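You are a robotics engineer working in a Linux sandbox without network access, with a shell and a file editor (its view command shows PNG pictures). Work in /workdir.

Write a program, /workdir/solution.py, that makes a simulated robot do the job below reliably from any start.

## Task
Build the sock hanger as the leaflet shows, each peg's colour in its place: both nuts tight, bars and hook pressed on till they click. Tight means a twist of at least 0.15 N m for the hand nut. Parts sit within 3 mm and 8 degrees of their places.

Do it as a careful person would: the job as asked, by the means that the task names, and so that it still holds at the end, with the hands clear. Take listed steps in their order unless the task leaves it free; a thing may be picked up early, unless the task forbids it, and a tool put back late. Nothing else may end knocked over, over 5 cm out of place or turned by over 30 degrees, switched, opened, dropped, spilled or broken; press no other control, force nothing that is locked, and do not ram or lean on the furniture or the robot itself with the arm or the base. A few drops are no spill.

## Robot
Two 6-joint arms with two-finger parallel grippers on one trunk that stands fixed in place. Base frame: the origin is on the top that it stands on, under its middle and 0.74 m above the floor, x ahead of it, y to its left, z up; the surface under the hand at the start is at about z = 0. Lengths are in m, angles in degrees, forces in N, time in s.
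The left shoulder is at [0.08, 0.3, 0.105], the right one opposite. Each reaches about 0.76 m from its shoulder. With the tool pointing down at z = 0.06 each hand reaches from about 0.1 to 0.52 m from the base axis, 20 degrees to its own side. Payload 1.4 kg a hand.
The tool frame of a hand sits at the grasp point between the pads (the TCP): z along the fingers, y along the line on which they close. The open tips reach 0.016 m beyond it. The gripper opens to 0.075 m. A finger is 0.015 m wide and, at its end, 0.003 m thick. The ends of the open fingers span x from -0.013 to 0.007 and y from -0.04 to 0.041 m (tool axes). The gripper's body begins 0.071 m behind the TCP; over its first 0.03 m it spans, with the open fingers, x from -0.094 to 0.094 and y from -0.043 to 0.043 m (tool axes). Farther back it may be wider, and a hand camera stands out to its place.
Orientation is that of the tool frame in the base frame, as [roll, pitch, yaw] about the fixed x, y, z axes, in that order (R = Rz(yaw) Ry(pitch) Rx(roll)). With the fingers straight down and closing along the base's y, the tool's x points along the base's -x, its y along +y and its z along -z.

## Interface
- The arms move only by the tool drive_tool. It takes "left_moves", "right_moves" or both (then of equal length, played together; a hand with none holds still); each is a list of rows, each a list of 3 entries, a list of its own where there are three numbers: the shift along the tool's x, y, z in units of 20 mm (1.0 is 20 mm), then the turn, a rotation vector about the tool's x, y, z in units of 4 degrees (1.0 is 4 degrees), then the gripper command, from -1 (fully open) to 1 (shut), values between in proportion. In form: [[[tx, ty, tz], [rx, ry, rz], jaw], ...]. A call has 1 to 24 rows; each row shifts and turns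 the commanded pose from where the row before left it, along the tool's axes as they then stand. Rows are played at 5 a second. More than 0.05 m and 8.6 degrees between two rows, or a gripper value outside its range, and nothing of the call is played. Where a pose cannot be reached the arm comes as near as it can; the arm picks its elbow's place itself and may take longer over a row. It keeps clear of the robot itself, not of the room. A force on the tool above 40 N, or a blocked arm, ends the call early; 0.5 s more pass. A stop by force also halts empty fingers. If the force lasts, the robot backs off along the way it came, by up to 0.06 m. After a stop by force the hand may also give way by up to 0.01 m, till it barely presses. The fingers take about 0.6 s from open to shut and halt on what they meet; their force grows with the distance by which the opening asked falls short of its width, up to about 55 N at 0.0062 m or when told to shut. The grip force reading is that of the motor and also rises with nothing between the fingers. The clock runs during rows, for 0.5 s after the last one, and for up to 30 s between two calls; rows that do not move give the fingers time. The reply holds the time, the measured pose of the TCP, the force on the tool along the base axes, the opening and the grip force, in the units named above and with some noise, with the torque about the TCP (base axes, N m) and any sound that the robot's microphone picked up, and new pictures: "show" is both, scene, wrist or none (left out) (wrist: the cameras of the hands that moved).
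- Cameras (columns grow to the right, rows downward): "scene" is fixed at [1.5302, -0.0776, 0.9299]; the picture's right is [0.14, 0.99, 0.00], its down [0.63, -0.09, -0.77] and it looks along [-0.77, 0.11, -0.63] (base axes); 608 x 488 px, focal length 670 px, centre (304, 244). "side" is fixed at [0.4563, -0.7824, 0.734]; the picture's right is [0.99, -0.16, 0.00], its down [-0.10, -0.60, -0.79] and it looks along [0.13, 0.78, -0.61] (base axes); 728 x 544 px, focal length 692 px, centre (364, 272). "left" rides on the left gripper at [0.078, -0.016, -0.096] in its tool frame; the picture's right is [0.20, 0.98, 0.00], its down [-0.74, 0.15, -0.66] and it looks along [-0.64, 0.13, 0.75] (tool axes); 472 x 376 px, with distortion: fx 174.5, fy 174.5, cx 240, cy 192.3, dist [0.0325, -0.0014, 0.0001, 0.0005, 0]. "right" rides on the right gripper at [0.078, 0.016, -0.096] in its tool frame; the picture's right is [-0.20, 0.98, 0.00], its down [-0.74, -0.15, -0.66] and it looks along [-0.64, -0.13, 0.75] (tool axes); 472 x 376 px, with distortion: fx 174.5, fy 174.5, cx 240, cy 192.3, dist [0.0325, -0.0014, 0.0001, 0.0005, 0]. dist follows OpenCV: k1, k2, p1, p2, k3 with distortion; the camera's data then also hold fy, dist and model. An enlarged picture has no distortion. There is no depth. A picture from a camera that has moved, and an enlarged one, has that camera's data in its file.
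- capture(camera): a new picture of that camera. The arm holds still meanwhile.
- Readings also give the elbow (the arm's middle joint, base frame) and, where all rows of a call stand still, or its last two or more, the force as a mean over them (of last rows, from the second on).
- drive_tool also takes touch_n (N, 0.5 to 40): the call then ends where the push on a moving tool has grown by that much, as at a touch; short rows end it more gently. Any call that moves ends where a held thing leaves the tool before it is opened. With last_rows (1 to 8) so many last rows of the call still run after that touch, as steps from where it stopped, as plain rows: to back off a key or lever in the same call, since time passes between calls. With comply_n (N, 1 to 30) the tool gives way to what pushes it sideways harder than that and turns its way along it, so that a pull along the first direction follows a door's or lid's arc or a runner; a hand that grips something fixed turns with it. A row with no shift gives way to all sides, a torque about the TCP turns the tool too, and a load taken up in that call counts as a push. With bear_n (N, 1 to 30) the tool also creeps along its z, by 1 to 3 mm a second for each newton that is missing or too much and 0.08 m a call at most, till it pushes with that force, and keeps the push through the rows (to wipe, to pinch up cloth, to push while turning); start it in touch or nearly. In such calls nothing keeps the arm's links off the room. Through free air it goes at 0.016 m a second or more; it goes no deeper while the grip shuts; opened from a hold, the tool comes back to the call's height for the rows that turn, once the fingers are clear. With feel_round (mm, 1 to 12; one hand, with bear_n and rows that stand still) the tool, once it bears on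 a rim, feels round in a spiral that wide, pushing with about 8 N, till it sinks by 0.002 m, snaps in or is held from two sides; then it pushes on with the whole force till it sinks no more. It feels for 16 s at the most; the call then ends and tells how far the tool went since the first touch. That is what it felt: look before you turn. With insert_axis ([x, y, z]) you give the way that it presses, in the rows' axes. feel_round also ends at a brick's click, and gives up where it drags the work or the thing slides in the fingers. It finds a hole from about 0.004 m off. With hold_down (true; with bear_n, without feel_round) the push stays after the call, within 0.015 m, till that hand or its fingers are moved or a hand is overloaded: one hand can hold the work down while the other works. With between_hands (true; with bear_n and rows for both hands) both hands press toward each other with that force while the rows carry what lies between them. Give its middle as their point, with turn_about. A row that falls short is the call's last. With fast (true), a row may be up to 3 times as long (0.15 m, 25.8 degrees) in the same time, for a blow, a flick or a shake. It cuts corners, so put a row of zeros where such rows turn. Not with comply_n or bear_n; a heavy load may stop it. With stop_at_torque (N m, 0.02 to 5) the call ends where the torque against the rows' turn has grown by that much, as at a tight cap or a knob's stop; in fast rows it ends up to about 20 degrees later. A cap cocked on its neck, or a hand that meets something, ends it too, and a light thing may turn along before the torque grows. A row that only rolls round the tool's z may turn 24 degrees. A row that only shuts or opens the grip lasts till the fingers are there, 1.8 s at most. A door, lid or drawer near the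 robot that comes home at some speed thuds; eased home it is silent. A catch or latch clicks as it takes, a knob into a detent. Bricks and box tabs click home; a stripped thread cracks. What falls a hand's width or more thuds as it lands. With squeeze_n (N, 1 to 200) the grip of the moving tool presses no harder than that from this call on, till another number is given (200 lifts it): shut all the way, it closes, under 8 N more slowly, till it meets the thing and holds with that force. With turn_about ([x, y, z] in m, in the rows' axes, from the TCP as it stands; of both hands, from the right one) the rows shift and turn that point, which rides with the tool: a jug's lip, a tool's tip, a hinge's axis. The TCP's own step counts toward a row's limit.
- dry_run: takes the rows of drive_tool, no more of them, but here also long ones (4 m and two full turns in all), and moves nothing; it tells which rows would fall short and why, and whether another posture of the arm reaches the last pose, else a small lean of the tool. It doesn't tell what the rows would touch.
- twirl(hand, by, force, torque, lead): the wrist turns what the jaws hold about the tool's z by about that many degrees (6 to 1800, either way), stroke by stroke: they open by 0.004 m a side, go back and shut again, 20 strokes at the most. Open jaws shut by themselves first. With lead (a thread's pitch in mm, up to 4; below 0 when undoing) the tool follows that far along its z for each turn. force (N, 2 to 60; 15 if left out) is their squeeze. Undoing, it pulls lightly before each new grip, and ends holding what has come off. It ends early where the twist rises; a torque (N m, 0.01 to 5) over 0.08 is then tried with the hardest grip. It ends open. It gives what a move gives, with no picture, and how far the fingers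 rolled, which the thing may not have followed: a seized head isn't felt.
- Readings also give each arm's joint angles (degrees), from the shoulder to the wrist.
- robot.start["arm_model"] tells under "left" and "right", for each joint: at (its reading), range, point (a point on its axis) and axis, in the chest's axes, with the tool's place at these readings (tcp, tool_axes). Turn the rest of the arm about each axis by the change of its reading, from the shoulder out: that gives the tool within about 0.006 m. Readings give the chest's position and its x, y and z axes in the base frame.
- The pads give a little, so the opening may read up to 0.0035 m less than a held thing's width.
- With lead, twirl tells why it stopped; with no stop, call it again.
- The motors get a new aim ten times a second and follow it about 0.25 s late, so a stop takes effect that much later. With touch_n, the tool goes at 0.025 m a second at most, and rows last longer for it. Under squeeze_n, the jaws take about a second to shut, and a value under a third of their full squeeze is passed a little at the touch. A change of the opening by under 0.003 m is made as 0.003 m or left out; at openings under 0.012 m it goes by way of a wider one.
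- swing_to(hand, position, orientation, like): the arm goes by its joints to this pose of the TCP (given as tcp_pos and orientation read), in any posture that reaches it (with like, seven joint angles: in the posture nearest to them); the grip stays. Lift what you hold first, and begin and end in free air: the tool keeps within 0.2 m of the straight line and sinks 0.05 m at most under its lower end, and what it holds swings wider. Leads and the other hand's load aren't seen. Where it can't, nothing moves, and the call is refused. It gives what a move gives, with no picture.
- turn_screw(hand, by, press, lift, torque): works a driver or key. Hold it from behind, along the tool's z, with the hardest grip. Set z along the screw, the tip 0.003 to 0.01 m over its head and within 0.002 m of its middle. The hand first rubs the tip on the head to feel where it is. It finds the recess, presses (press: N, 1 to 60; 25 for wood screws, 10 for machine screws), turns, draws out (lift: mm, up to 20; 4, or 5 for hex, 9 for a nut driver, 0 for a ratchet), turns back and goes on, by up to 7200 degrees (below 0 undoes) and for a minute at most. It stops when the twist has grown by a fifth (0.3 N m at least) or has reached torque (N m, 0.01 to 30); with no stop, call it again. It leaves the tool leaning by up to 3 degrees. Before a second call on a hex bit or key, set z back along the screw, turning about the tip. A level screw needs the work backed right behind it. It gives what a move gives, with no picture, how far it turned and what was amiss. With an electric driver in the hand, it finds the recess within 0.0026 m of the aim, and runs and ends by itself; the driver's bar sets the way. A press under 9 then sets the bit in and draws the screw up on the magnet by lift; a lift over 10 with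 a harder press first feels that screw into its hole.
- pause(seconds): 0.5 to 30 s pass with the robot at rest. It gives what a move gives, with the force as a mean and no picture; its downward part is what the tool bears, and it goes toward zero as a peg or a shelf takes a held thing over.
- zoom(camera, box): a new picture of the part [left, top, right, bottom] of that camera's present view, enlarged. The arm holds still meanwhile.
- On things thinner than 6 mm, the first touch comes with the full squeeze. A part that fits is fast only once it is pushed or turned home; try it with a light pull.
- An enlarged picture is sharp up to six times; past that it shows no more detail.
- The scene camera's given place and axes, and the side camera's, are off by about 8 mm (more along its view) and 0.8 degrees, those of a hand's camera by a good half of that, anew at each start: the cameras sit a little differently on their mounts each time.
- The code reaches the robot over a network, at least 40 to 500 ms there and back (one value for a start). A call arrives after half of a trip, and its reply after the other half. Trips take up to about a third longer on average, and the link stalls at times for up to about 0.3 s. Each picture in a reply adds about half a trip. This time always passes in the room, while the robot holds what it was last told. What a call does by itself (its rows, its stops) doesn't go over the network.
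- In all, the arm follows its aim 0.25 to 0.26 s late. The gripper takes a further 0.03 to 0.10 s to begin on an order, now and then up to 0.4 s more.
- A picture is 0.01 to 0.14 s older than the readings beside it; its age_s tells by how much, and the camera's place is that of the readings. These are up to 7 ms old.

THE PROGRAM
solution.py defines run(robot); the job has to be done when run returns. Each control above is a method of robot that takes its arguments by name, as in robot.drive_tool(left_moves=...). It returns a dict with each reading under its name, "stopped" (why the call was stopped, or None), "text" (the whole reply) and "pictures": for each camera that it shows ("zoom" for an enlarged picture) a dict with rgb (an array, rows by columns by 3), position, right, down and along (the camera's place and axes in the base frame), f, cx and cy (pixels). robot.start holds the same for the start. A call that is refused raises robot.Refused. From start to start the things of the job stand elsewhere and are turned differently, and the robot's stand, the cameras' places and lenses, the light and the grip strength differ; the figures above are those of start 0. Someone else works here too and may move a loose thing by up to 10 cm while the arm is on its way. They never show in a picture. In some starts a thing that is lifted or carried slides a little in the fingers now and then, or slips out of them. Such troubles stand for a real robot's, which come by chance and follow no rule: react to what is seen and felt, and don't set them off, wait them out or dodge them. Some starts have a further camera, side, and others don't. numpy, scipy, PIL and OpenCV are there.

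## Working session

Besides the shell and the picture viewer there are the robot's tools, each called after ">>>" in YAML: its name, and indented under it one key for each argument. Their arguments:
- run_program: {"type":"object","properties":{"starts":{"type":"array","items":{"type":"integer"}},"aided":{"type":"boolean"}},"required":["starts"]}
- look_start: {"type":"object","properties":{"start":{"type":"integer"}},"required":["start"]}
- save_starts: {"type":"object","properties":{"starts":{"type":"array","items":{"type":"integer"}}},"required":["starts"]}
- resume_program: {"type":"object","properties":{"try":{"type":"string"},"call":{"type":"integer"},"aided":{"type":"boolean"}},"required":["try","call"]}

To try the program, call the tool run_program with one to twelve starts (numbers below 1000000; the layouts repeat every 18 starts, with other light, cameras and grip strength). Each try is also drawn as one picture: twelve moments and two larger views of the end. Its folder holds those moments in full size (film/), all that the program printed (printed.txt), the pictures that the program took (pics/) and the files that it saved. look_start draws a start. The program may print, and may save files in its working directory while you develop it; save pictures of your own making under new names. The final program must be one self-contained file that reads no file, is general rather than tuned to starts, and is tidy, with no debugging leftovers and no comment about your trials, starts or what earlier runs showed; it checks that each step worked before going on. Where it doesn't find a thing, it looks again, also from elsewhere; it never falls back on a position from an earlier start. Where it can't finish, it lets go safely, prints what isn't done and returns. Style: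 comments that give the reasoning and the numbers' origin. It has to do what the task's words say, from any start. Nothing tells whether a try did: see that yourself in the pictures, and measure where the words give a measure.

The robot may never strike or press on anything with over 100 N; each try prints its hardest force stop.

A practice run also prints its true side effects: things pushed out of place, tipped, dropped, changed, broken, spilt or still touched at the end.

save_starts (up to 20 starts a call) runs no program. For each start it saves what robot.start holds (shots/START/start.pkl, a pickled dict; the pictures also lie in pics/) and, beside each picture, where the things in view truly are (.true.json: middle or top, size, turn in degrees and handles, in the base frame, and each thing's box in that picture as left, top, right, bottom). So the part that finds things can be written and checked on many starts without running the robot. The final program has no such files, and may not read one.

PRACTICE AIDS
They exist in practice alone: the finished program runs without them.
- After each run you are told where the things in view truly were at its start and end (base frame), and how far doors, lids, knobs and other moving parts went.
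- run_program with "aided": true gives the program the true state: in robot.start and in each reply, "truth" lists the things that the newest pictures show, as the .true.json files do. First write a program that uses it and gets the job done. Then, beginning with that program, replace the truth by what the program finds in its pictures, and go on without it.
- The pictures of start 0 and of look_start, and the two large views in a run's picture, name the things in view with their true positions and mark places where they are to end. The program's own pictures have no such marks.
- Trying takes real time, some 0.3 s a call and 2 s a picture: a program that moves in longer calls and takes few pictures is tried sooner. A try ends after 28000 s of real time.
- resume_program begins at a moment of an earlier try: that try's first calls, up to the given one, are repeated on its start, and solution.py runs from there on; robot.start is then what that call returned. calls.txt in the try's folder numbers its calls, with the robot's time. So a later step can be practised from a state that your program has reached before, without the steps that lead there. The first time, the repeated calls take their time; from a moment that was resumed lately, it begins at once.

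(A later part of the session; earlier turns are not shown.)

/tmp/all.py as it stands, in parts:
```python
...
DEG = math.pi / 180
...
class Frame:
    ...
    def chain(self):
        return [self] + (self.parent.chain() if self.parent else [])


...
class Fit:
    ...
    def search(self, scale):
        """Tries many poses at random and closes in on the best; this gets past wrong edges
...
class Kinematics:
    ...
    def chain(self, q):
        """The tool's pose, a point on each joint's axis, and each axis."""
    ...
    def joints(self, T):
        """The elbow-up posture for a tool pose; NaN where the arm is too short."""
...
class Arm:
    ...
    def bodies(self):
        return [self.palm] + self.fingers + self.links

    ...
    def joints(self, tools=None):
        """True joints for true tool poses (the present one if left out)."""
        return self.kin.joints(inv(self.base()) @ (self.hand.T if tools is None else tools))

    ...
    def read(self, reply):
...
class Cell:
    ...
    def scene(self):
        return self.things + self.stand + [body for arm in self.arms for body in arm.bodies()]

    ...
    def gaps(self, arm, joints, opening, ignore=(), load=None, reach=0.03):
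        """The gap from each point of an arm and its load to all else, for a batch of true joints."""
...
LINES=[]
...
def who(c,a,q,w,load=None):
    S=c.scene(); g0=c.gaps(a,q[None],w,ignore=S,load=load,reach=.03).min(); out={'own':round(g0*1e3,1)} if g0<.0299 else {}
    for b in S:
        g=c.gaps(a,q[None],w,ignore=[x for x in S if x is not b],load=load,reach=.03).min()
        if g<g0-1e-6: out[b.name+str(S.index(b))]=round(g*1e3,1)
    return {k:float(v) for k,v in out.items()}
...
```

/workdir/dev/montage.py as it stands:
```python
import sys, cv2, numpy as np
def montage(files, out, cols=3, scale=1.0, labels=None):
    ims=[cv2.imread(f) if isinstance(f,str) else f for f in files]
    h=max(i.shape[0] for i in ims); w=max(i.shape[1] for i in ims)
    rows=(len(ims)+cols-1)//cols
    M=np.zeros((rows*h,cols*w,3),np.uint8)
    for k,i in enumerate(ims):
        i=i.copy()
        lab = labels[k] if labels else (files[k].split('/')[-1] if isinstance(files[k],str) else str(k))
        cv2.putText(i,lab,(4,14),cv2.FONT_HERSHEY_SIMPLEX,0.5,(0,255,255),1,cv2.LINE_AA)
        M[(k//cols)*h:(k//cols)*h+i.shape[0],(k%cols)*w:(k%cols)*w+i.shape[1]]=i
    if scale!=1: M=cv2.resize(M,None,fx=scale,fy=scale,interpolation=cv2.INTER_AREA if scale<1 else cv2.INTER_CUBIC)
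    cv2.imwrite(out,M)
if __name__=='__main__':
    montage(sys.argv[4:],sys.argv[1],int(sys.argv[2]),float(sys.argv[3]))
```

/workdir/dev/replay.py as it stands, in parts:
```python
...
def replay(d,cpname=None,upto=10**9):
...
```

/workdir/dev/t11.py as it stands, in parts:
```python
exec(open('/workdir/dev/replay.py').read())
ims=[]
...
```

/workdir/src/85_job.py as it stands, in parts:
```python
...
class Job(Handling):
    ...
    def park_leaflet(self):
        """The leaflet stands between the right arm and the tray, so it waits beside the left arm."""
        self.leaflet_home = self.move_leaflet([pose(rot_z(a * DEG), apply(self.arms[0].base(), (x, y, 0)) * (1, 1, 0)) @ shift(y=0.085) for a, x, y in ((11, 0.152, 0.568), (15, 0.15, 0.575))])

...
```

```bash
cd /workdir && cat src/85_job.py dev/hooks.py dev/e28.py dev/replay.py dev/calls.py dev/build.sh
```

```text
# ---------------------------------------------------------------- the job

def stations(base, goals, entry=0, drops=(0,)):
    """Ends for a part. Letting it go higher up (mm), to slide down the rest, is a last resort."""
    return [Station(base, goal, entry * MM, drop * MM, drop / 7) for goal in goals for drop in drops]


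ANY_TURN = range(0, 360, 20)


class Job(Handling):
    def refit_tray(self):
        """The tray slides a little under side loads."""
        self.tray.cov = spread((4, 4, 0.01), (0.01, 0.01, 1))
        region = apply(self.tray.T, cube((0, 0, 0.06), (0.3, 0.12, 0.06)))
        before = self.tray.T
        Fit([self.snap(camera, region) for camera in self.fixed], self.kit(), self.scene(), [self.tray]).solve()
        say('tray', pose_step(before, self.tray.T) * MMD)

    # --- the leaflet

    def see_leaflet(self, arm, doubt):
        leaflet = self.leaflet
        leaflet.cov = doubt
        region = cube(apply(leaflet.world(), leaflet.shape.middle), (0.23, 0.23, 0.16))
        views = [self.snap(camera, region) for camera in self.fixed]
        if arm.load is None:
            fit = self.fit(views + [self.snap(arm.camera, region)], [leaflet], self.things)
        else:
            fit = Fit(views, [leaflet], self.scene(), [leaflet]).solve()
        say('leaflet', pose_step(KIT, leaflet.world()) * MMD)
        if not fit.shows(leaflet, 0.55):
            fit.undo()
            return False
        if arm.load is None:
            fit.keep()
        return True

    def carry_leaflet(self, arm, hold, goal):
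        leaflet = self.leaflet
        self.travel(arm, leaflet.T @ hold.hover, hold.opening)
        if not self.see_leaflet(arm, standing(5, 1)):
            raise Trouble('the leaflet is not where it was')
        start = leaflet.T
        arm.slide(start @ hold.reach)
        arm.settle(start @ hold.reach, tries=2)
        arm.set_jaws(0, 200)
        self.attach(arm, leaflet, hold)
        arm.bear(-2.75 * UP, apply(leaflet.T, (0, -0.085, 0.08)))  # its weight, at its centre of mass
        arm.slide(self.carrying(arm, shift(z=0.03) @ start), 0.3, free=False)
        self.see_leaflet(arm, spread(8, 3)) or self.see_leaflet(arm, spread(20, 8))
        self.travel(arm, shift(z=0.06) @ goal @ hold.T, pace=0.6, room=0.025, lean=18 * DEG)
        self.see_leaflet(arm, spread(8, 3)) or self.see_leaflet(arm, spread(20, 8))
        arm.slide(self.carrying(arm, shift(z=0.02) @ goal), 0.3)
        arm.slide(self.carrying(arm, shift(z=-0.002) @ goal), 0.2, free=False)
        arm.bear()
        arm.nudge(self.carrying(arm, goal), free=False)
        self.detach(arm, ROOM)
        arm.set_jaws(hold.opening)
        leaflet.T = goal.copy()
        arm.slide(goal @ hold.hover)
        if not self.see_leaflet(arm, standing(6, 2)):
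            raise Trouble('the leaflet is not where it was left')
        return start

    def move_leaflet(self, goals):
        """Returns where the leaflet stood."""
        arm, first = self.arms[0], self.leaflet.T
        ends = [Station(ROOM, goal, 0.045, cost=2 * rank) for rank, goal in enumerate(goals)]
        self.rest(self.other(arm))
        for attempt in range(4):
            way = self.plan([self.leaflet], ends, [arm], HOLDS['leaflet'])
            if len(way) == 1:
                break
            try:
                self.carry_leaflet(arm, way[3], way[4].goal)
            except Trouble as trouble:
                print(trouble)
                say('TROUBLE', trouble)
                self.put_down(arm)
                self.things.remove(self.leaflet)
                T = self.find_leaflet()
                self.leaflet = self.add('leaflet', self.leaflet.T if T is None else T)
            miss = pose_step(way[4].goal, self.leaflet.T)
            if np.linalg.norm(miss[:2]) < 0.02 and abs(miss[5]) < 6 * DEG:
                return first
        raise Trouble('the leaflet could not be moved')

    def put_down(self, arm):
        """Lowers whatever the hand holds till it touches, and lets go."""
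        if arm.load is not None:
            lowest = apply(arm.load.world(), SKINS[arm.load.name])[:, 2].min()
            with contextlib.suppress(Trouble):
                arm.slide(shift(z=-lowest) @ arm.hand.T, 0.3, free=False, touch_n=6)
        if arm.load is not None:
            self.detach(arm, ROOM)
        self.back_off(arm, 0.04)

    # --- the steps

    def read_leaflet(self):
        for camera in self.fixed:
            self.colours = self.read_colours(camera)
            if self.colours:
                return
        raise Trouble('the leaflet can\'t be read')

    def park_leaflet(self):
        """The leaflet stands between the right arm and the tray, so it waits beside the left arm."""
        self.leaflet_home = self.move_leaflet([pose(rot_z(a * DEG), apply(self.arms[0].base(), (x, y, 0)) * (1, 1, 0)) @ shift(y=0.085) for a, x, y in ((11, 0.152, 0.568), (15, 0.15, 0.575))])

    def return_leaflet(self):
        """If it stood very askew, at the end of the arm's reach, it is set back a little straighter."""
        straighter = pose(rot_z(-0.5 * yaw_of(inv(self.tray.T) @ self.leaflet_home)))
        self.move_leaflet([self.leaflet_home, self.leaflet_home @ shift(y=-0.09) @ straighter @ shift(y=0.09)])

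    def set_out_nuts(self):
        """Once the bars are on, an arm gets at a nut only in the gap between the inner bars, on its own side."""
        nuts = self.named('nut', self.tray)
        for x, y in ((20, 100), (0, -100)):
            nut = min(nuts, key=lambda nut: np.hypot(*(nut.T[:2, 3] / MM - (x, y))))
            nuts.remove(nut)
            if np.hypot(*(nut.T[:2, 3] / MM - (x, y))) > 15:
                self.bring([nut], stations(self.tray, places(x, y, MAT_TOP, ANY_TURN)))

    def put_bars(self):
        clues = []
        for x in (-0.02, 0.2):
            clues += self.hand_clues(self.arms[1:], apply(self.tray.T, (x, 0, 0.05)), 0.13, clues)
        self.bars = [self.bring(self.named('bar', self.tray), stations(self.spine, places(x, 0, 0), TENON_HEIGHT, [3]))
                     for x in (-TENONS[1], -TENONS[0], TENONS[0], TENONS[1])]

    def press_home(self, team):
        for attempt in range(3):
            try:
                self.press(team)
                self.refit_tray()
                for arm, part in team.items():
                    part.T[2, 3] = (COLUMN_TOP * MM if part.name == 'hook' else 0) if part in self.fast else part.T[2, 3]
                    part.T[:3, :3] = rot_z(round(yaw_of(part.T) / math.pi) * math.pi)
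                    self.check(arm, part)
            except Trouble as trouble:
                print(trouble)
                say('TROUBLE', trouble)
            if self.fast.issuperset(team.values()):
                return
        raise Trouble('no click was heard')

    def press_bars(self):
        """The spine would tip in its cradle if an outer bar were pressed alone."""
        left, right = self.arms
        for team in ({right: self.bars[3], left: self.bars[0]}, {right: self.bars[2]}, {right: self.bars[1]}):
            self.press_home(team)

    def put_post(self):
        self.bring(self.named('post', self.tray), stations(self.spine, places(0, 0, 0), STUD_HEIGHT, [1]))

    def put_nut(self, side):
        def stud():
            return shift(*apply(self.spine.world(), (side * STUD * MM, 0, 0)))

        stroke, arm = max(((self.stroke(arm, stud()[:3, 3]), arm) for arm in self.arms), key=lambda pair: len(pair[0]))
        if len(stroke) < 8:
            raise Trouble('neither arm can turn the nut')
        ends = stations(self.spine, places(side * STUD, 0, PLATE, ANY_TURN), STUD_HEIGHT - PLATE, [10])
        nut = self.bring(self.named('nut', self.tray), ends)
        to_go, stops, squeeze = (nut.T[2, 3] / MM - PLATE - 0.3) * 2 * math.pi, '', 40  # the pitch is 1 mm
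        self.rest(self.other(arm))
        self.travel(arm, shift(z=0.025) @ stud() @ stroke[0], NUT_OPENING)
        for count in range(int(10 * 360 / (3 * len(stroke)))):
            if count % 5 == 0 or stops:
                nut.cov, self.spine.cov = spread((0.3, 0.3, 1), 0.3), spine_doubt()
                self.look(arm, cube(nut.world()[:3, 3], 0.06), [nut, self.spine]).keep()
                say('nut', nut.T[:3, 3] * 1e3, round(to_go / DEG))
            if to_go > 0:
                turned, _ = self.turn(arm, stud() @ stroke, 15, 1.25)
            else:
                turned, stopped = self.turn(arm, stud() @ stroke, squeeze, 0.8, stop_at_torque=0.3)
                stops += 'x' if stopped else '-'
                squeeze += 5 * (to_go < -200 * DEG and not stopped)
                if stops.endswith('xx') or stops.count('x') == 3:
                    self.fast.add(nut)
                    break
            to_go -= turned
            nut.T[2, 3] = max(PLATE * MM, nut.T[2, 3] - turned / (2 * math.pi) * MM)
        arm.slide(shift(z=0.025) @ stud() @ stroke[0])
        self.refit_tray()
        if nut not in self.fast:
            raise Trouble('the nut did not get tight')

    def put_pegs(self, group):
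        for x, y in EYES[group]:
            base, goals = self.spine, places(x, 0, 0)
            if y:
                base = min(self.bars, key=lambda bar: abs(bar.T[0, 3] - x * MM))
                goals = places(0, y * np.sign(base.T[0, 0]), BEAM)
            self.bring(self.named(self.colours[group], self.tray), stations(base, goals, PEG_LENGTH, (4, 11, 18, 25)))

    def put_hook(self):
        ends = stations(self.spine, places(0, 0, COLUMN_TOP, [0]), POST_TOP - COLUMN_TOP, [5])
        self.press_home({self.arms[0]: self.bring(self.named('hook', self.tray), ends)})

    def finish(self):
        for arm in self.arms:
            self.rest(arm)

    def steps(self):
        return [('ready', self.survey), ('read', self.read_leaflet), ('parked', self.park_leaflet), ('staged', self.set_out_nuts), ('loose', self.put_bars),
                ('bars', self.press_bars), ('post', self.put_post), ('nut1', lambda: self.put_nut(1)), ('nut2', lambda: self.put_nut(-1)),
                ('blue', lambda: self.put_pegs(0)), ('yellow', lambda: self.put_pegs(1)),
                ('red', lambda: self.put_pegs(2)), ('back', self.return_leaflet),
                ('hook', self.put_hook), ('end', self.finish)]


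# ================= DEV HOOKS =================
import pickle,time,traceback
np.set_printoptions(precision=2,suppress=True,linewidth=190)
LOG=[]; FITS=[]; MMD=np.array([1e3]*3+[1/DEG]*3)
KIT=pose(rot_z(-45*DEG),(0.5165,-0.0075,0))
def at(u,v,z,a=0): return KIT@pose(rot_z(a*DEG),np.array([u,v,z])*MM)
def kp(u,v,z,heading,tilt,roll=0): return KIT@pose(pointing(heading*DEG,tilt*DEG,roll*DEG),np.array([u,v,z])*MM)
class Spy:
    me=None
    def __init__(s,robot): s.r=robot; s.start=robot.start; s.Refused=robot.Refused; s.n=0; s.t=robot.start.get('time',0); s.note={}; Spy.me=s; s.cell=None
    def __getattr__(s,name):
        if name.startswith('__'): raise AttributeError(name)
        f=getattr(s.r,name)
        def g(**kw):
            r=f(**kw); s.n+=1; s.t=r.get('time',s.t)
            rec={k:v for k,v in r.items() if k!='pictures'}
            rec['pictures']={c:{k:v for k,v in p.items() if k!='rgb'} for c,p in (r.get('pictures') or {}).items()}
            for p in (r.get('pictures') or {}).values(): p['call']=s.n
            LOG.append((s.n,name,kw,rec,dict(s.note,wall=time.time())))
            if r.get('stopped'): say('STOPPED',name,r['stopped'])
            extra=[k for k in r if k not in KNOWN and name!='zoom']
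            extra=[k for k in extra if not k.startswith('stop')]
            if extra: say('EXTRA',{k:r[k] for k in extra})
            return r
        return g
    def save(s):
        pickle.dump(({k:v for k,v in s.start.items() if k!='pictures'},LOG,FITS),open('log.pkl','wb'))
KNOWN={'stopped','text','time','pictures','chest position','chest axes','truth'}|{h+'_'+k for h in('left','right') for k in('tcp_pos','orientation','wrist_force','wrist_torque','grip_width','grasp_force','joint angles','elbow','mean force')}|{h+" joints allow a turn about the tool's z of" for h in('left','right')}
LINES=[]
def say(*a):
    LINES.append(f'[{Spy.me.n} {Spy.me.t:.0f}s] '+' '.join(str(x) for x in a))
_vinit=View.__init__
def _vi(self,picture,eye):
    _vinit(self,picture,eye); self.call=picture.get('call',0); self.pic={k:v for k,v in picture.items() if k!='rgb'}
View.__init__=_vi
_solve=Fit.solve
def _fs(self,search=True):
    t=time.process_time(); _solve(self,search)
    FITS.append(dict(n=Spy.me.n,views=[(v.call,v.pic,v.eye.world()) for v in self.views],bodies=[(b.name,b.world(),b in self.bodies,b in self.free) for b in self.scene],
        sup={(v.call,self.scene.index(b)):(float(h.mean()) if len(h) else 0,len(h)) for (v,b),h in self.matched.items()},free=[(f.name,f.world(),np.sqrt(np.diag(self.cov_of(f)))) for f in self.free],strayed=self.strayed(),
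        arms={a.side:(a.q.copy(),a.hand.T.copy(),a.camera.frame.T.copy(),a.width) for a in Spy.me.cell.arms} if Spy.me.cell else {},cpu=time.process_time()-t,note=dict(Spy.me.note)))
    st=self.strayed().reshape(-1,6)*MMD
    say('fit',len(FITS)-1,'%.2f/%d'%self.support(),' '.join(f'{f.name or "cam"}:{np.linalg.norm(x[:3]):.1f},{np.linalg.norm(x[3:]):.1f}'+('(%.2f/%d)'%self.support(f) if f.shape is not None else '') for f,x in zip(self.free,st)),'cpu%.1f'%FITS[-1]['cpu'])
    return self
Fit.solve=_fs
def guarded(fn,tail=25):
    def run(robot):
        rb=Spy(robot)
        try: fn(rb)
        except Exception: say(traceback.format_exc()[-900:])
        finally:
            rb.save(); open('trace.txt','w').write('\n'.join(LINES)+'\n'); print('\n'.join(LINES[-tail:] if tail else [l for l in LINES if '] fit ' not in l][-12:]))
    return run
ROW=[['blue','yellow','yellow','blue','blue'],['yellow','red','blue','yellow','red']]
def known_survey(rb):
    c=TOP()(rb); rb.cell=c
    c.tray=c.add('tray',KIT.copy()); c.spine=c.add('spine',at(0,0,88))
    for i in range(4): c.add('bar',at(222.7+41*i,0,20))
    for r in (0,1):
        for i in range(5): c.add(ROW[r][i],at(RACK_ROWS[r],46*(i-2),76))
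    c.add('nut',at(30,100,8)); c.add('nut',at(-30,100,8)); c.add('post',at(-335.3,55,8,90)); c.add('hook',at(-335.2,-85,8))
    for t in c.things[1:]: t.T=inv(KIT)@t.T; t.parent=c.tray
    V=[View(rb.start['pictures'][k.name],k.frame) for k in c.fixed]; refs=list(c.things)
    c.leaflet=L=c.add('leaflet',at(-74,-173,0)); L.cov=spread((12,8,.01),(.01,.01,5))
    for v in V: c.fit([v],[],refs).keep()
    best=None
    for a in (-8,-4,0,4,8):
        for u in (-60,-75,-90):
            L.T=at(u,-175,0,a); L.cov=spread((6,6,.01),(.01,.01,2)); f=Fit(V,[L],c.scene(),[L]); _solve(f); s=f.support()[0]
            if best is None or s>best[0]: best=(s,L.T)
    L.T=best[1]; say('leaflet',round(best[0],2),pose_step(KIT,L.T)*MMD)
    return c
def who(c,a,q,w,load=None):
    S=c.scene(); g0=c.gaps(a,q[None],w,ignore=S,load=load,reach=.03).min(); out={'own':round(g0*1e3,1)} if g0<.0299 else {}
    for b in S:
        g=c.gaps(a,q[None],w,ignore=[x for x in S if x is not b],load=load,reach=.03).min()
        if g<g0-1e-6: out[b.name+str(S.index(b))]=round(g*1e3,1)
    return {k:float(v) for k,v in out.items()}
_route=Cell.route
def _rt(self,arm,goal,opening,*a):
    t=time.process_time()
    try: return _route(self,arm,goal,opening,*a)
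    except Trouble:
        for q in (arm.joints(),goal): say('noroute',q/DEG,who(self,arm,q,opening,arm.load))
        raise
    finally:
        if time.process_time()-t>2: say('route cpu %.1f'%(time.process_time()-t))
Cell.route=_rt
import io,base64,zlib
def _shared():
    d={'shape:'+k:v for k,v in SHAPES.items()}; d.update({'fs%d'%k:v for k,v in FINGER_SHAPES.items()}); d.update({'ls%d'%k:v for k,v in enumerate(LINK_SHAPES)})
    d.update(foot=FOOT_SHAPE,trunk=TRUNK_SHAPE,robot=Spy.me,room=ROOM,unknown=UNKNOWN_SHAPE); d.update({'cls:'+k:v for k,v in globals().items() if isinstance(v,type) and v.__module__==Cell.__module__}); return d
def checkpoint(c,name):
    ids={id(v):k for k,v in _shared().items()}
    class P(pickle.Pickler):
        def persistent_id(s,o): return ids.get(id(o))
    f=io.BytesIO(); P(f,4).dump((Spy.me.n,c)); open(f'cp_{name}.pkl','wb').write(zlib.compress(f.getvalue())); say('checkpoint',name)
def restore(rb):
    sh=_shared()
    class U(pickle.Unpickler):
        def persistent_load(s,k): return sh[k]
    rb.n,c=U(io.BytesIO(zlib.decompress(base64.b64decode(CHECKPOINT)))).load(); rb.cell=c
    for a in c.arms:
        if len(a.errors)==24:
            C=np.diag(np.r_[np.zeros(18),(.5*a.SLACK_SIZE)**2,np.zeros(6)]); ix=np.r_[0:18,24:30]; C[np.ix_(ix,ix)]=a.cov; a.cov=C; a.errors=np.r_[a.errors[:18],a.SLACK_SIZE,a.errors[18:]]; a.slack=np.zeros(6)
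    c.__class__=TOP()
    for t in c.things[1:]:
        if t.parent is None: t.parent=ROOM
    c.tray.parent=ROOM; c.arms[1].kin.low[0]=-48*DEG
    if not hasattr(c,'fast'): c.fast=set(); c.colours=COLOURS
    for a in c.arms: a.held=getattr(a,'held',0)
    if type(rb.r).__name__=='Mock': rb.r.adopt(c)
    return c
def TOP(): return globals().get('Job') or Handling
def names(c,n): return [t for t in c.things if t.name==n]
def truth(rb,name):
    for e in LOG[::-1]:
        if 'truth' in e[3]: return [t for t in e[3]['truth'] if name in str(t.get('name'))]

def tilt(T): return round(math.degrees(math.acos(-T[2,2]))),round(math.degrees(math.atan2(T[1,2],T[0,2]))),(apply(T,(.006,0,.016))*1e3).round()

def stages(c,first=None,last=None,skip=()):
    S=c.steps(); N=[n for n,f in S]
    for n,f in S[N.index(first) if first else 0:N.index(last)+1 if last else None]:
        if n not in skip: t=time.process_time(); f(); checkpoint(c,n); say('cpu',round(time.process_time()-t))
def main(rb):
    c=Job(rb); rb.cell=c
    stages(c)
run=guarded(main,2)
"""Replays a logged run offline: calls get the logged replies, whatever their arguments."""
import sys,os,glob,json,pickle
os.chdir('/workdir')
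exec(compile(''.join(open(f).read() for f in sorted(glob.glob('src/*.py'))+['dev/hooks.py']),'/tmp/all.py','exec'))
open('/tmp/all.py','w').write(''.join(open(f).read() for f in sorted(glob.glob('src/*.py'))+['dev/hooks.py']))
sys.path.insert(0,'/workdir/dev')
from montage import montage
class End(BaseException): pass
def rgb(f): return cv2.imread(f)[:,:,::-1].copy()
class Replay:
    class Refused(Exception): pass
    def __init__(s,d,upto=10**9):
        s.d=d=d if '/' in d else 'runs/'+d; S,s.log,s.fits=pickle.load(open(d+'/log.pkl','rb')); s.i=0; s.upto=upto
        S['pictures']={os.path.basename(f)[4:-4]:dict(json.load(open(f[:-4]+'.json')),rgb=rgb(f)) for f in glob.glob(d+'/pics/000_*.png')}
        s.start=S
        fs=sorted(glob.glob(d+'/pics/*_zoom.png'),key=lambda f:int(os.path.basename(f).split('_')[0])); ns=[e[0] for e in s.log if e[1]=='zoom']
        s.files=dict(zip(ns,fs[len(fs)-len(ns):]))
    def seek(s,n): s.i=[e[0] for e in s.log].index(n+1)
    def __getattr__(s,name):
        if name.startswith('__'): raise AttributeError(name)
        def g(**kw):
            if s.i>=len(s.log) or s.log[s.i][0]>s.upto: raise End('end of log')
            n,nm,k,r,note=s.log[s.i]
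            if nm!=name or k.get('camera')!=kw.get('camera'): raise End(f'diverged at {n}: logged {nm} {k.get("camera")}, asked {name} {kw.get("camera")}')
            s.i+=1; r=dict(r)
            if nm=='zoom': r['pictures']={'zoom':dict(r['pictures']['zoom'],rgb=rgb(s.files[n]))}
            return r
        return g
def replay(d,cpname=None,upto=10**9):
    global CHECKPOINT
    LINES.clear(); LOG.clear(); FITS.clear()
    r=Replay(d,upto); rb=Spy(r)
    if cpname:
        CHECKPOINT=base64.b64encode(open(cpname if '/' in cpname else f'{r.d}/cp_{cpname}.pkl','rb').read()); c=restore(rb)
        if rb.n<r.log[-1][0]: r.seek(rb.n)
    else: c=Job(rb); rb.cell=c
    return c
def checkpoint(c,name): pass
def overlay(view,bodies,scene,scale=1,spacing=3):
    im=cv2.resize(view.rgb[:,:,::-1].copy(),None,fx=scale,fy=scale,interpolation=cv2.INTER_CUBIC)
    scene=[b for b in scene if view.shows(b)]
    for b in bodies:
        if not view.shows(b): continue
        o=Outline(view,b,scene,spacing/scale)
        for (u,v),pl in zip(o.start,o.plain):
            im[min(int((v+.5)*scale),im.shape[0]-1),min(int((u+.5)*scale),im.shape[1]-1)]=(0,255,0) if pl else (255,0,255)
    return im
def put(a,q,w=None):
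    q=a.joints(q) if np.ndim(q)==2 else q
    a.q=a.reading_for(q); a.q=a.reading_for(q); a.place()
    if w is not None:
        a.width=w
        for f,s in zip(a.fingers,(-1,1)): f.T=shift(y=s*w/2)
"""calls.py RUN lo hi : the moves of a logged run"""
import sys,pickle,glob,numpy as np
np.set_printoptions(precision=1,suppress=True,linewidth=200)
S,LOG,F=pickle.load(open(glob.glob(f'/workdir/runs/{sys.argv[1]}')[0]+'/log.pkl','rb'))
c,s=np.cos(-np.pi/4),np.sin(-np.pi/4); R=np.array([[c,-s,0],[s,c,0],[0,0,1]])
for n,name,kw,r,note in LOG:
    if int(sys.argv[2])<=n<=int(sys.argv[3]):
        if name=='zoom': print(n,'zoom',kw['camera']); continue
        h=kw.get('hand') or ('left' if 'left_moves' in kw else 'right')
        print(n,name[:5],h[0],len(kw.get(h+'_moves',[])),'t%.0f'%r['time'],(np.array(r[h+'_tcp_pos'])-(.5165,-.0075,0))@R*1e3,np.array(r[h+'_joint angles'])[[0,1,3,4,5,6]],'F',np.array(r[h+'_wrist_force'])@R,'w%.1f'%(r[h+'_grip_width']*1e3),(r['stopped'] or '')[:50],r.get('heard',''),[k+str(r[k])[:60] for k in r if 'reach' in k] or '')
#!/bin/bash
# build.sh [experiment.py [checkpoint.pkl]]
cd /workdir
if [ -n "$1" ]; then cat src/*.py dev/hooks.py "$1" > solution.py; else cat src/*.py > solution.py; fi
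if [ -n "$2" ]; then echo "CHECKPOINT='$(base64 -w0 $2)'" >> solution.py; fi
```

```bash
cd /workdir && ls runs/ | tail -20; for s in 0 14; do echo == $s; tail -25 runs/038_start$s/trace.txt | cut -c1-260; done
```

```text
037_start11
037_start14
037_start17
037_start2
037_start3
037_start5
037_start6
037_start9
038_start0
038_start1
038_start10
038_start11
038_start14
038_start2
038_start3
038_start4
038_start5
038_start6
038_start8
038_start9
== 0
[10 5s] fit 33 0.52/207 leaflet:31.5,0.4(0.52/207) cpu0.0
[10 5s] fit 34 0.34/186 leaflet:22.3,0.6(0.34/186) cpu0.0
[10 5s] fit 35 0.39/190 leaflet:10.7,0.0(0.39/190) cpu0.0
[10 5s] fit 36 0.31/205 leaflet:26.6,6.5(0.31/205) cpu0.1
[10 5s] fit 37 0.33/183 leaflet:68.6,5.0(0.33/183) cpu0.0
[10 5s] fit 38 0.34/184 leaflet:32.2,1.5(0.34/184) cpu0.0
[10 5s] fit 39 0.52/188 leaflet:27.3,3.4(0.52/188) cpu0.0
[10 5s] leaflet 0.55
[10 5s] Traceback (most recent call last):
  File "solution.py", line 2326, in run
    try: fn(rb)
         ~~^^^^
  File "solution.py", line 2405, in main
    stages(c)
    ~~~~~~^^^
  File "solution.py", line 2402, in stages
    if n not in skip: t=time.process_time(); f(); checkpoint(c,n); say('cpu',round(time.process_time()-t))
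                                             ~^^
  File "solution.py", line 1575, in survey
    left.slide(shift(-0.03, 0, 0.04) @ left.hand.T)
    ~~~~~~~~~~^^^^^^^^^^^^^^^^^^^^^^^^^^^^^^^^^^^^^
  File "solution.py", line 1023, in slide
    raise Trouble(f'out of the {self.side} arm\'s reach')
<run_path>.Trouble: out of the left arm's reach

== 14
[42 64s] fit 132 0.62/164 leaflet:31.0,7.0(0.62/164) cpu0.1
[42 64s] leaflet 0.6280487804878049
[42 64s] plan leaflet 2.5 8 [('left', [-88.0, -178.0, -0.0], (71, 17)), ('left', [-720.0, 212.0, -0.0], (71, 67))]
[44 68s] EXTRA {'left hand out of reach, approached as far as the arm can': 'row 3 (row 3: the arm would meet the other arm; short by 0.003 m and 1.0 degrees)'}
[47 68s] fit 133 0.83/1129 left:2.6,0.4 cam:1.1,0.1 cam:0.2,0.0 leaflet:0.5,0.1(0.71/308) cpu0.3
[47 68s] leaflet [ -89.76 -181.91    0.     -0.     -0.      6.16]
[47 68s] TROUBLE the left arm would not move (it found no way there; nothing moved)
[47 68s] t(y=0.085) for a, x, y in ((11, 0.152, 0.568), (15, 0.15, 0.575))])
                        ~~~~~~~~~~~~~~~~~^^^^^^^^^^^^^^^^^^^^^^^^^^^^^^^^^^^^^^^^^^^^^^^^^^^^^^^^^^^^^^^^^^^^^^^^^^^^^^^^^^^^^^^^^^^^^^^^^^^^^^^^^^^^^^^^^^^^^^^^^^^^^^^^^^^^^^^^^^^^^^^^^^^
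  File "solution.py", line 2143, in move_leaflet
    self.put_down(arm)
    ~~~~~~~~~~~~~^^^^^
  File "solution.py", line 2160, in put_down
    self.back_off(arm, 0.04)
    ~~~~~~~~~~~~~^^^^^^^^^^^
  File "solution.py", line 1949, in back_off
    arm.set_jaws(max(opening, arm.width))
    ~~~~~~~~~~~~^^^^^^^^^^^^^^^^^^^^^^^^^
  File "solution.py", line 1029, in set_jaws
    self.swing(self.aim_for(self.q))
    ~~~~~~~~~~^^^^^^^^^^^^^^^^^^^^^^
  File "solution.py", line 931, in swing
    raise Trouble(f'the {self.side} arm would not move ({refusal})')
<run_path>.Trouble: the left arm would not move (it found no way there; nothing moved)
```

```bash
cd /workdir && python3 dev/calls.py 038_start14 25 60 | cut -c1-220; cat dev/tr.sh
```

```text
25 drive l 20 t27 [-315.4   16.5  176.5] [ 16.5  -6.5  98.1  75.4  81.5 -34. ] F [ 0.7 -0.7  1.5] w29.9   
26 zoom left
27 zoom left
28 drive l 9 t30 [-86.8  58.2 208.2] [ 17.8  19.5  72.2  48.   58.9 -39.3] F [-3.6 -1.9 -1.9] w29.9   
29 zoom left
30 zoom left
31 zoom scene
32 drive l 21 t58 [ -74.3 -364.2  314.6] [ 88.9  23.1  66.6  18.4 146.1   4. ] F [ 0.4 -0.8  1.4] w44.9   ['left hand out of reach, approached as far as the arm canrow 20 (row 20: the arm would meet the other arm; short 
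33 zoom scene
34 zoom side
35 zoom left
36 swing l 0 t60 [ -73.9 -363.5  314.3] [ 88.8  23.1  66.7  18.3 146.1   4. ] F [-0.6  0.1 -0.6] w44.9   
37 drive l 7 t62 [ -76.5 -351.9  292.5] [ 88.2  24.1  66.7  24.  146.2   0.3] F [-2.4  1.1  0.5] w44.9   ['left hand out of reach, approached as far as the arm canrow 5 (row 5: the arm would meet the other arm; short by 
38 swing l 0 t62 [ -76.5 -351.9  293.2] [ 88.3  24.1  66.8  23.8 146.2   0. ] F [-0.8  1.1  0. ] w44.9   
39 drive l 1 t63 [ -76.4 -351.8  293.2] [ 88.3  24.1  66.8  23.8 146.2   0. ] F [ 0.2 -0.1 -0.9] w44.9   
40 drive l 3 t64 [ -78.3 -353.2  293.4] [ 88.5  24.2  66.2  24.6 146.2   0.1] F [ 0.5  0.9 -0.9] w44.9   ['left hand out of reach, approached as far as the arm canrow 1 (row 1: the arm would meet the other arm; short by 
41 zoom scene
42 zoom side
43 swing l 0 t67 [ -78.1 -352.5  293.7] [ 88.4  24.1  66.4  24.5 146.2   0. ] F [ 2.5 -2.5  2.6] w44.9   
44 drive l 3 t68 [ -78.3 -361.9  295.7] [ 89.2  23.9  67.5  21.2 146.9   1.7] F [ 0.8 -1.6  0.7] w44.9   ['left hand out of reach, approached as far as the arm canrow 3 (row 3: the arm would meet the other arm; short by 
45 zoom scene
46 zoom side
47 zoom left
#!/bin/bash
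# tr.sh RUN [grep -v pattern] : trace without fit lines
grep -v "\] fit " /workdir/runs/$1*/trace.txt | grep -v -E "${2:-zzzz}" | cut -c1-${3:-170}
```

```bash
cd /workdir && cat > /tmp/a1.py <<'EOF'
exec(open('/workdir/dev/replay.py').read())
c=replay('038_start14','read')
try: c.park_leaflet()
except BaseException as e: print('exc',repr(e))
L,R=c.arms
print(L.joints()/DEG,R.joints()/DEG,R.q/DEG)
print(who(c,L,L.joints(),0.045))
print(L.gaps if 0 else '')
for a in c.arms:
    T,P,A=a.kin.chain(a.q); print(a.side,P*1e3,T[:3,3]*1e3)
g=c.gaps(L,L.joints()[None],0.045,[b for b in c.scene() if b not in R.bodies()],reach=.1); print(g.min())
for l in LINES: 
    if '] fit' not in l: print(l[:200])
EOF
python3 /tmp/a1.py; ls runs/038_start14/film runs/038_start14/pics | head -60
```

```text
exc End('diverged at 39: logged drive_tool None, asked swing_to None')
[-88.48  23.77  68.8   28.56 -55.15  -1.71] [-40.38 -24.53  75.29  75.88   0.34   0.03] [-40.25 -24.59  74.69  75.21   0.4    0.08]
{'leaflet1': 7.9, 'trunk21': 25.7}

left [[  60.    300.    105.  ]
 [  60.6   280.01  105.  ]
 [  63.87  172.1   345.92]
 [  71.29  -73.59  402.55]
 [  73.32 -140.73  371.74]
 [  73.32 -140.73  371.74]] [ 213.6 -202.2  293.2]
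right [[  60.   -300.    105.  ]
 [  75.27 -312.92  105.  ]
 [  -8.58 -241.95  345.06]
 [ 105.52 -338.53  548.23]
 [ 151.54 -377.49  505.51]
 [ 151.54 -377.49  505.51]] [ 235.06 -449.61  373.42]
0.044472531121086886
[31 0s] plan leaflet 2.4 4 [('left', [-87.0, -178.0, 0.0], (71, 18)), ('left', [-720.0, 212.0, -0.0], (71, 67))]
[32 58s] EXTRA {'left hand out of reach, approached as far as the arm can': 'row 20 (row 20: the arm would meet the other arm; short by 0.006 m and 2.0 degrees)'}
[35 58s] leaflet [ -89.72 -182.17    0.01   -0.      0.      6.16]
[37 62s] EXTRA {'left hand out of reach, approached as far as the arm can': 'row 5 (row 5: the arm would meet the other arm; short by 0.007 m and 3.0 degrees)'}
runs/038_start14/film:
00_0s.png
01_6s.png
02_12s.png
03_12s.png
04_17s.png
05_27s.png
06_53s.png
07_58s.png
08_63s.png
09_63s.png
10_68s.png
11_69s.png

runs/038_start14/pics:
000_left.json
000_left.png
000_right.json
000_right.png
000_scene.json
000_scene.png
000_side.json
000_side.png
001_zoom.json
001_zoom.png
002_zoom.json
002_zoom.png
003_zoom.json
003_zoom.png
004_zoom.json
004_zoom.png
005_zoom.json
005_zoom.png
006_zoom.json
006_zoom.png
015_zoom.json
015_zoom.png
017_zoom.json
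017_zoom.png
021_zoom.json
021_zoom.png
023_zoom.json
023_zoom.png
024_zoom.json
024_zoom.png
025_zoom.json
025_zoom.png
026_zoom.json
026_zoom.png
027_zoom.json
027_zoom.png
030_zoom.json
030_zoom.png
031_zoom.json
031_zoom.png
033_zoom.json
033_zoom.png
034_zoom.json
034_zoom.png
035_zoom.json
```

View /workdir/runs/038_start14/film/10_68s.png

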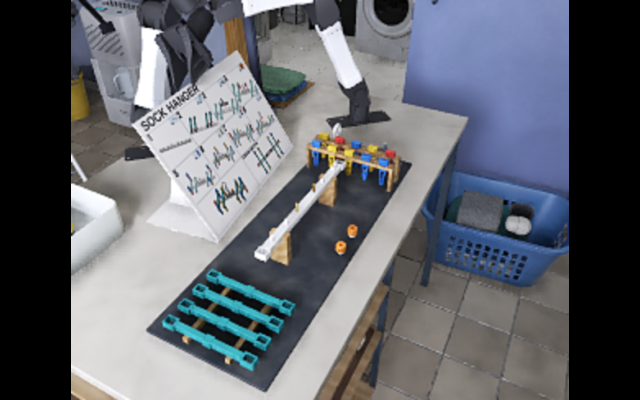

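```bash
cd /workdir && for s in 1 8; do echo == $s; grep -v "\] fit " runs/038_start$s/trace.txt | grep -v "^  \+File\|^    \|\^\^" | tail -42 | cut -c1-190; done
```

```text
== 1
[30 35s] checkpoint ready
[30 35s] cpu 27
[31 35s] colours ('blue', 'yellow', 'red') [2.37 3.25 2.37] [5.43 5.21 2.37]
[31 35s] checkpoint read
[31 35s] cpu 0
[31 35s] plan leaflet 3.5 34 [('left', [-111.0, -197.0, 0.0], (71, 24)), ('left', [-736.0, 194.0, 0.0], (71, 67))]
[32 62s] EXTRA {'left hand out of reach, approached as far as the arm can': 'row 18 (row 18: the arm would meet the other arm; short by 0.008 m and 2.0 degrees)', 'the left wrist leant on so
[35 62s] leaflet [-110.35 -196.9    -0.01    0.     -0.01   12.47]
[39 71s] EXTRA {'the left forearm leant on something, up to 6 N': ''}
[41 71s] leaflet [-108.63 -192.53   35.64    0.85   -0.56   13.51]
[41 71s] route cpu 2.5
[46 90s] leaflet [-724.09  198.28   55.61   -1.29   -2.66   56.41]
[54 99s] leaflet [-732.94  198.08    0.     -0.     -0.     55.91]
[54 99s] checkpoint parked
[54 99s] cpu 4
[54 99s] plan nut 1.3 193 [('left', [-31.0, 100.0, 8.0], (41, 9)), ('left', [0.0, -100.0, 8.0], (41, 0))]
[62 114s]   grip [-0.34 -0.03  0.71]
[72 126s] nut [ 0.18 -0.16 -0.   -0.    0.    0.12] spine [ 0. -0.  0.  0.  0.  0.]
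[72 126s] checkpoint staged
[72 126s] cpu 1
[79 140s] plan bar 2.9 42 [('right', [223.0, 0.0, 20.0], (56, 90)), ('right', [-135.0, 0.0, 91.0], (56, 90))]
[84 147s]   grip [-0.47  0.31 -0.47]
[92 156s]   over [ 0.59 -2.43  2.93] aside [0. 0.] roll 0.2
[95 158s]   peck [ 1.24  0.45 -2.5 ] seen [ 0.74  0.61 -0.6 ] [0.53 0.2  0.05] base [-0.16 -0.17 -1.18  0.21 -0.06 -0.05]
[96 160s]   over [ 0.08 -3.31  1.8 ] aside [-0.44 -0.36] roll 0.2
[99 161s]   peck [ 0.04  1.36 -0.31] seen [-0.47  0.77 -0.64] [0.66 0.15 0.17] base [-0.06 -0.06  0.04  0.19 -0.09 -0.16]
[100 163s]   over [ 0.65 -2.68  3.82] aside [-0.21 -0.75] roll 0.2
[103 164s]   peck [-0.11  0.41 -0.82] seen [-0.54  0.03 -2.06] [0.26 0.16 0.22] base [-0.07 -0.09 -0.16  0.25 -0.07 -0.16]
[107 168s] bar [-0.33  0.07  0.98 -0.17  0.93 -0.48] spine [ 0.07  0.09  0.21  0.17 -0.06 -0.16]
[107 168s] plan bar 3.6 80 [('right', [264.0, 0.0, 20.0], (56, 90)), ('right', [-80.0, 0.0, 91.0], (56, 90))]
[116 181s]   grip [ 0.13  0.08 -1.07]
[124 189s]   over [ 0.15 -2.02  9.99] aside [0. 0.] roll 0.3
[127 191s]   peck [ 0.2   0.17 -6.4 ] seen [-0.42 -0.72 -6.81] [ 0.06 -0.12 -0.01] base [-0.08  0.    0.14 -0.01 -0.05  0.02]
[131 195s] bar [ 0.04  0.25  0.93  0.26 -1.29  0.03] spine [-0.07 -0.18 -0.04  0.28  0.01 -0.21]
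[131 195s] plan bar 4.9 104 [('right', [305.0, 0.0, 20.0], (56, 90)), ('right', [80.0, -0.0, 91.0], (56, 90))]
[141 209s]   grip [ 0.29 -0.12 -1.46]
[149 216s]   over [0.99 1.63 8.61] aside [0. 0.] roll 0.4
[152 218s]   peck [ 0.48  1.7  -1.85] seen [ 0.11  0.64 -2.13] [ 0.95 -0.42 -0.1 ] base [-0.13 -0.12 -1.6  -0.61  0.18  0.02]
[156 222s] bar [-0.03  0.12  1.23 -0.3   1.41 -0.16] spine [ 0.24  0.23  0.04  0.35  0.03 -0.07]
[156 222s] Traceback (most recent call last):
<run_path>.Trouble: neither arm can take the bar to its place

== 8
[552 810s]   over [-3.63 -1.31  5.16] aside [-2.53 -0.56] roll 0.7
[555 811s]   peck [-0.01 -0.   -0.86] seen [ 0.76 -0.03 -0.04] [ 0.77 -1.35 -0.03] base [-0.24 -0.04 -0.55  0.01  0.02 -0.01]
[556 813s]   over [-3.48 -0.45  5.37] aside [-2.76 -0.55] roll 0.7
[559 814s]   peck [-0.59 -0.01 -0.92] seen [0.74 0.33 1.06] [ 0.67 -1.38  0.05] base [-0.15 -0.01 -0.47 -0.    0.02 -0.01]
[560 816s]   over [-4.03 -0.77  4.57] aside [-2.98 -0.65] roll 0.7
[563 817s]   peck [-0.22 -0.14 -1.05] seen [0.9  0.28 0.46] [ 1.11 -1.62 -0.1 ] base [-0.27 -0.07 -0.29 -0.01  0.03 -0.01]
[566 819s]   over [-2.73 -0.5   6.41] aside [-3.25 -0.73] roll 0.7
[569 821s]   peck [-1.03  0.55 -1.15] seen [-0.9   0.5   0.09] [ 1.47 -1.36  0.16] base [-0.47 -0.18 -0.36  0.04  0.03 -0.02]
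[570 823s]   over [-3.29 -1.14  5.68] aside [-2.98 -0.88] roll 0.7
[573 824s]   peck [-0.88  0.28 -1.64] seen [-0.72  0.46  0.54] [ 1.15 -1.32 -0.03] base [-0.18 -0.1  -0.36  0.04  0.02 -0.02]
[574 826s]   over [-3.27 -0.45  5.95] aside [-2.77 -1.02] roll 0.7
[577 827s]   peck [-0.73  0.25 -0.98] seen [-1.58  0.09 -1.37] [ 1.36 -1.31  0.06] base [-0.43 -0.12 -0.51  0.04  0.02 -0.03]
[578 829s]   over [-1.92 -1.07  6.41] aside [-2.29 -1.04] roll 0.7
[581 830s]   peck [-0.83 -0.47 -0.72] seen [-0.12 -0.18  1.86] [ 0.91 -0.87  0.13] base [ 0.05  0.   -0.55  0.04  0.02 -0.03]
[584 832s]   over [-2.7  -0.77  7.17] aside [-2.26 -0.99] roll 0.7
[587 834s]   peck [ 0.22 -0.39  0.57] seen [ 0.79 -0.08  2.53] [ 1.19 -0.91  0.05] base [-0.04  0.07 -0.67  0.03  0.02 -0.04]
[588 836s]   over [-2.98 -0.28  6.53] aside [-2.5  -0.97] roll 0.7
[591 837s]   peck [-0.15 -1.84 -0.98] seen [ 0.08 -1.43  1.57] [ 1.01 -1.36 -0.06] base [ 0.02 -0.01 -0.55  0.04  0.02 -0.03]
[592 839s]   over [-2.49 -0.53  6.28] aside [-2.52 -0.54] roll 0.7
[595 840s]   peck [-1.02 -0.3  -3.26] seen [-1.07 -0.79 -1.07] [ 0.5  -0.87  0.05] base [ 0.08  0.05 -0.42  0.04  0.02 -0.03]
[596 842s]   over [-2.2  -0.94  7.79] aside [-2.2 -0.3] roll 0.7
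[599 843s]   peck [0.2  0.95 0.41] seen [ 0.82 -0.01  3.31] [ 1.08 -1.11  0.01] base [-0.01  0.06 -0.58  0.04  0.02 -0.04]
[599 843s] TROUBLE the nut did not go in
[608 855s] nut [-0.88  1.24  0.    0.   -0.   -0.44] spine [ 0.7  -0.74  0.63  0.71  0.01 -0.16]
[608 855s] plan nut 3.0 197 [('left', [30.0, 102.0, 8.0], (50, -11)), ('left', [-37.0, -1.0, 106.0], (50, 20))]
[613 861s]   grip [ 0.58 -0.74 -0.07]
[621 870s]   over [-2.43 -2.49  5.74] aside [0. 0.] roll 0.7
[624 872s]   peck [ 1.21  1.22 -3.05] seen [3.61 2.96 0.06] [ 0.22 -0.37  0.33] base [ 0.1   0.01 -1.88  0.06  0.02 -0.04]
[625 874s]   over [-3.69 -1.13  5.61] aside [-1.8  -1.77] roll 0.7
[628 875s]   peck [ 0.42 -1.74 -2.02] seen [ 2.35 -0.84  0.01] [-0.   -0.23 -0.06] base [ 0.02  0.02 -0.65  0.05  0.02 -0.04]
[629 877s]   over [-3.78 -2.38  5.29] aside [-2.97 -1.35] roll 0.7
[632 878s]   peck [-0.69 -0.78 -2.03] seen [ 1.83  1.04 -0.8 ] [-0.46 -0.55  0.17] base [ 0.03 -0.03 -0.51  0.06  0.02 -0.03]
[633 880s]   over [-5.01 -1.37  5.7 ] aside [-3.71 -1.77] roll 0.7
[636 881s]   peck [-0.92 -2.19 -1.57] seen [ 1.06 -1.75  0.78] [ 0.37 -0.35  0.03] base [ 0.01  0.01 -0.52  0.06  0.01 -0.03]
[639 883s]   over [-3.07 -1.05  6.31] aside [-4.02 -1.24] roll 0.7
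[642 885s]   peck [-3.37  0.44 -1.28] seen [-3.14  0.07  0.09] [ 0.19 -0.62  0.13] base [-0.12 -0.02 -0.52  0.05  0.01 -0.03]
[643 887s]   over [-2.07 -2.1   7.27] aside [-3.12 -1.26] roll 0.7
[646 888s]   peck [-1.41  0.04 -4.69] seen [-1.22  0.44 -2.19] [ 0.1  -0.54  0.02] base [ 0.02 -0.   -0.59  0.04  0.02 -0.04]
[650 892s] nut [ 0.27  0.61  6.21  0.1  -0.72 -0.11] spine [ 0.58 -1.05  0.72  0.7  -0.1  -0.14]
[650 892s] 
<run_path>.Trouble: out of the left arm's reach
```

```bash
cd /workdir && cat > dev/pecks.py <<'EOF'
"""pecks.py RUN : pecks per placement"""
import sys,glob,re,collections
out=collections.defaultdict(list)
for d in sorted(glob.glob(f'/workdir/runs/{sys.argv[1]}_start*'),key=lambda d:int(d.split('start')[-1])):
    row=[]; cur=None
    for l in open(d+'/trace.txt'):
        m=re.search(r'\] plan (\w+) .*?\(\'(\w)',l)
        if m:
            cur=[m[1][:3]+m[2].upper(),0]; row.append(cur)
        if '  peck' in l: cur[1]+=1
        if 'TROUBLE' in l and cur: cur[0]+='!'
    print(d.split('start')[-1],' '.join(f'{a}{b}' for a,b in row if b or '!' in a))
EOF
python3 dev/pecks.py 038; grep -n "" runs/038_start8/trace.txt | grep -A14 "plan nut" | tail -64 | head -30 | cut -c1-200
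```

```text
0 
1 barR3 barR1 barR1
2 barR2 barR1 barR1 barR1 posL1 nutR2 nutL1 bluL1 bluR1 bluR1 bluL1 yelR1 yelR1 yelR1 yelR1 redR3 redR1 hooL1
3 barR1 barR1 barR7 barR7 posL1 nutR2 nutL1 bluR1 bluR1 bluR1 bluL2 yelR1 yelR1 yelR1 yelR1 redR!0 redR1 redL1 hooL1
4 barR4 barR1 barR1 barR1 posL1 nutR1 nutL7 bluR4 bluR!0
5 barR!0 barR!0 barR!0 barR!0 barR!0 barR!0 barR!0 barR!0 barR!0 barR!0
6 barR1 barR1 barR1 barR1 posL2 nutR1 nutL1 bluR1 bluR1 bluR1 bluL1 yelR!1
8 barR1 barR1 barR1 barR1 posL1 nutR1 nutL!16 nutL6
9 barR2 barR4 barR1 barR!0 barR!17 barR!17 barR!17 barR!17 barR!17 barR!17 barR!17 barR!17
10 barR12 barR1 barR2 barR!16
11 barR1 barR1 barR1 barR1 barL!0 posL1 nutR1 nutL1 bluL1 bluR1 bluR1 bluL1 yelR1 yelR2 yelR1 yelR1 redR1 redL1 hooL1
14 leaL!0 leaL!0
161:[53 94s] plan nut 1.3 195 [('left', [-30.0, 100.0, 8.0], (38, 12)), ('left', [-0.0, -100.0, 8.0], (38, 0))]
162:[56 103s] fit 124 0.90/258 left:2.8,0.6 nut:1.2,0.1(0.90/39) cpu0.1
163:[58 105s] fit 125 0.83/254 left:2.1,0.3 cpu0.1
164:[59 107s]   grip [-1.17 -0.57 -1.49]
165:[64 113s] fit 126 0.96/484 left:0.9,0.2 cam:2.3,0.0 nut:2.2,1.5(0.86/84) cpu0.1
166:[69 118s] fit 127 0.97/527 left:1.3,0.3 cam:1.1,0.0 nut:2.7,0.1(0.90/87) cpu0.1
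167:[69 118s] nut [-2.13  1.7  -0.   -0.   -0.    0.11] spine [ 0.  0. -0.  0.  0.  0.]
168:[69 118s] checkpoint staged
169:[69 118s] cpu 1
170:[73 127s] fit 128 0.88/638 right:24.4,7.2 cpu0.2
171:[76 131s] fit 129 0.87/740 right:16.6,1.3 cpu0.1
172:[76 131s] plan bar 2.3 22 [('right', [223.0, -0.0, 20.0], (47, 90)), ('right', [-135.0, -0.0, 91.0], (47, 90))]
173:[78 134s] fit 130 0.89/294 right:2.2,0.4 bar:0.5,0.3(0.94/32) cpu0.1
174:[80 136s] fit 131 0.81/227 right:0.3,0.2 cpu0.1
175:[81 137s]   grip [-0.71 -0.12 -1.2 ]
--
330:[297 372s] plan nut 2.7 342 [('right', [-3.0, -101.0, 8.0], (41, 70)), ('right', [38.0, -0.0, 105.0], (42, 90))]
331:[300 382s] fit 175 0.70/427 right:2.6,0.4 nut:1.7,0.1(0.83/35) cpu0.1
332:[302 383s] fit 176 0.68/325 right:0.8,0.2 cpu0.1
333:[305 387s]   grip [-0.34  0.48  0.44]
334:[310 392s] fit 177 0.87/1259 right:0.8,0.1 cam:0.8,0.0 nut:1.7,1.5(0.94/80) spine:0.5,0.2(0.93/233) cpu0.2
335:[313 394s] fit 178 0.88/1225 right:0.2,0.1 cam:0.7,0.0 nut:0.0,0.1(0.92/74) spine:0.2,0.0(0.92/233) cpu0.2
336:[313 394s]   over [ 0.42 -0.64  5.86] aside [0. 0.] roll 0.7
337:[316 396s] fit 179 0.87/1007 right:0.7,0.1 cam:1.4,0.0 nut:0.3,0.8(0.83/70) spine:0.2,0.1(0.96/210) cpu0.2
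338:[316 396s]   peck [ 0.04 -0.22 -6.02] seen [-0.13  0.03 -6.98] [ 0.11  0.97 -0.16] base [ 0.06 -0.05  0.2  -0.02  0.05  0.01]
339:[320 400s] fit 180 0.87/1252 right:1.0,0.2 cam:0.6,0.0 nut:5.8,0.3(0.80/83) spine:0.3,0.3(0.90/270) cpu0.2
340:[320 400s] nut [ 0.92 -0.01  5.77 -0.06 -0.27 -0.06] spine [ 0.47 -0.6   0.35  0.38  0.01 -0.05]
341:[322 403s] fit 181 0.79/467 right:5.5,1.1 nut:0.3,0.0(0.73/30) spine:0.8,0.6(0.85/72) cpu0.2
342:[322 403s] nut [38.14  0.88 12.48] 1968
343:[327 412s]   turn 15 65 0.0211 [-0.02 -0.07  0.1 ] None ['stopped']
```

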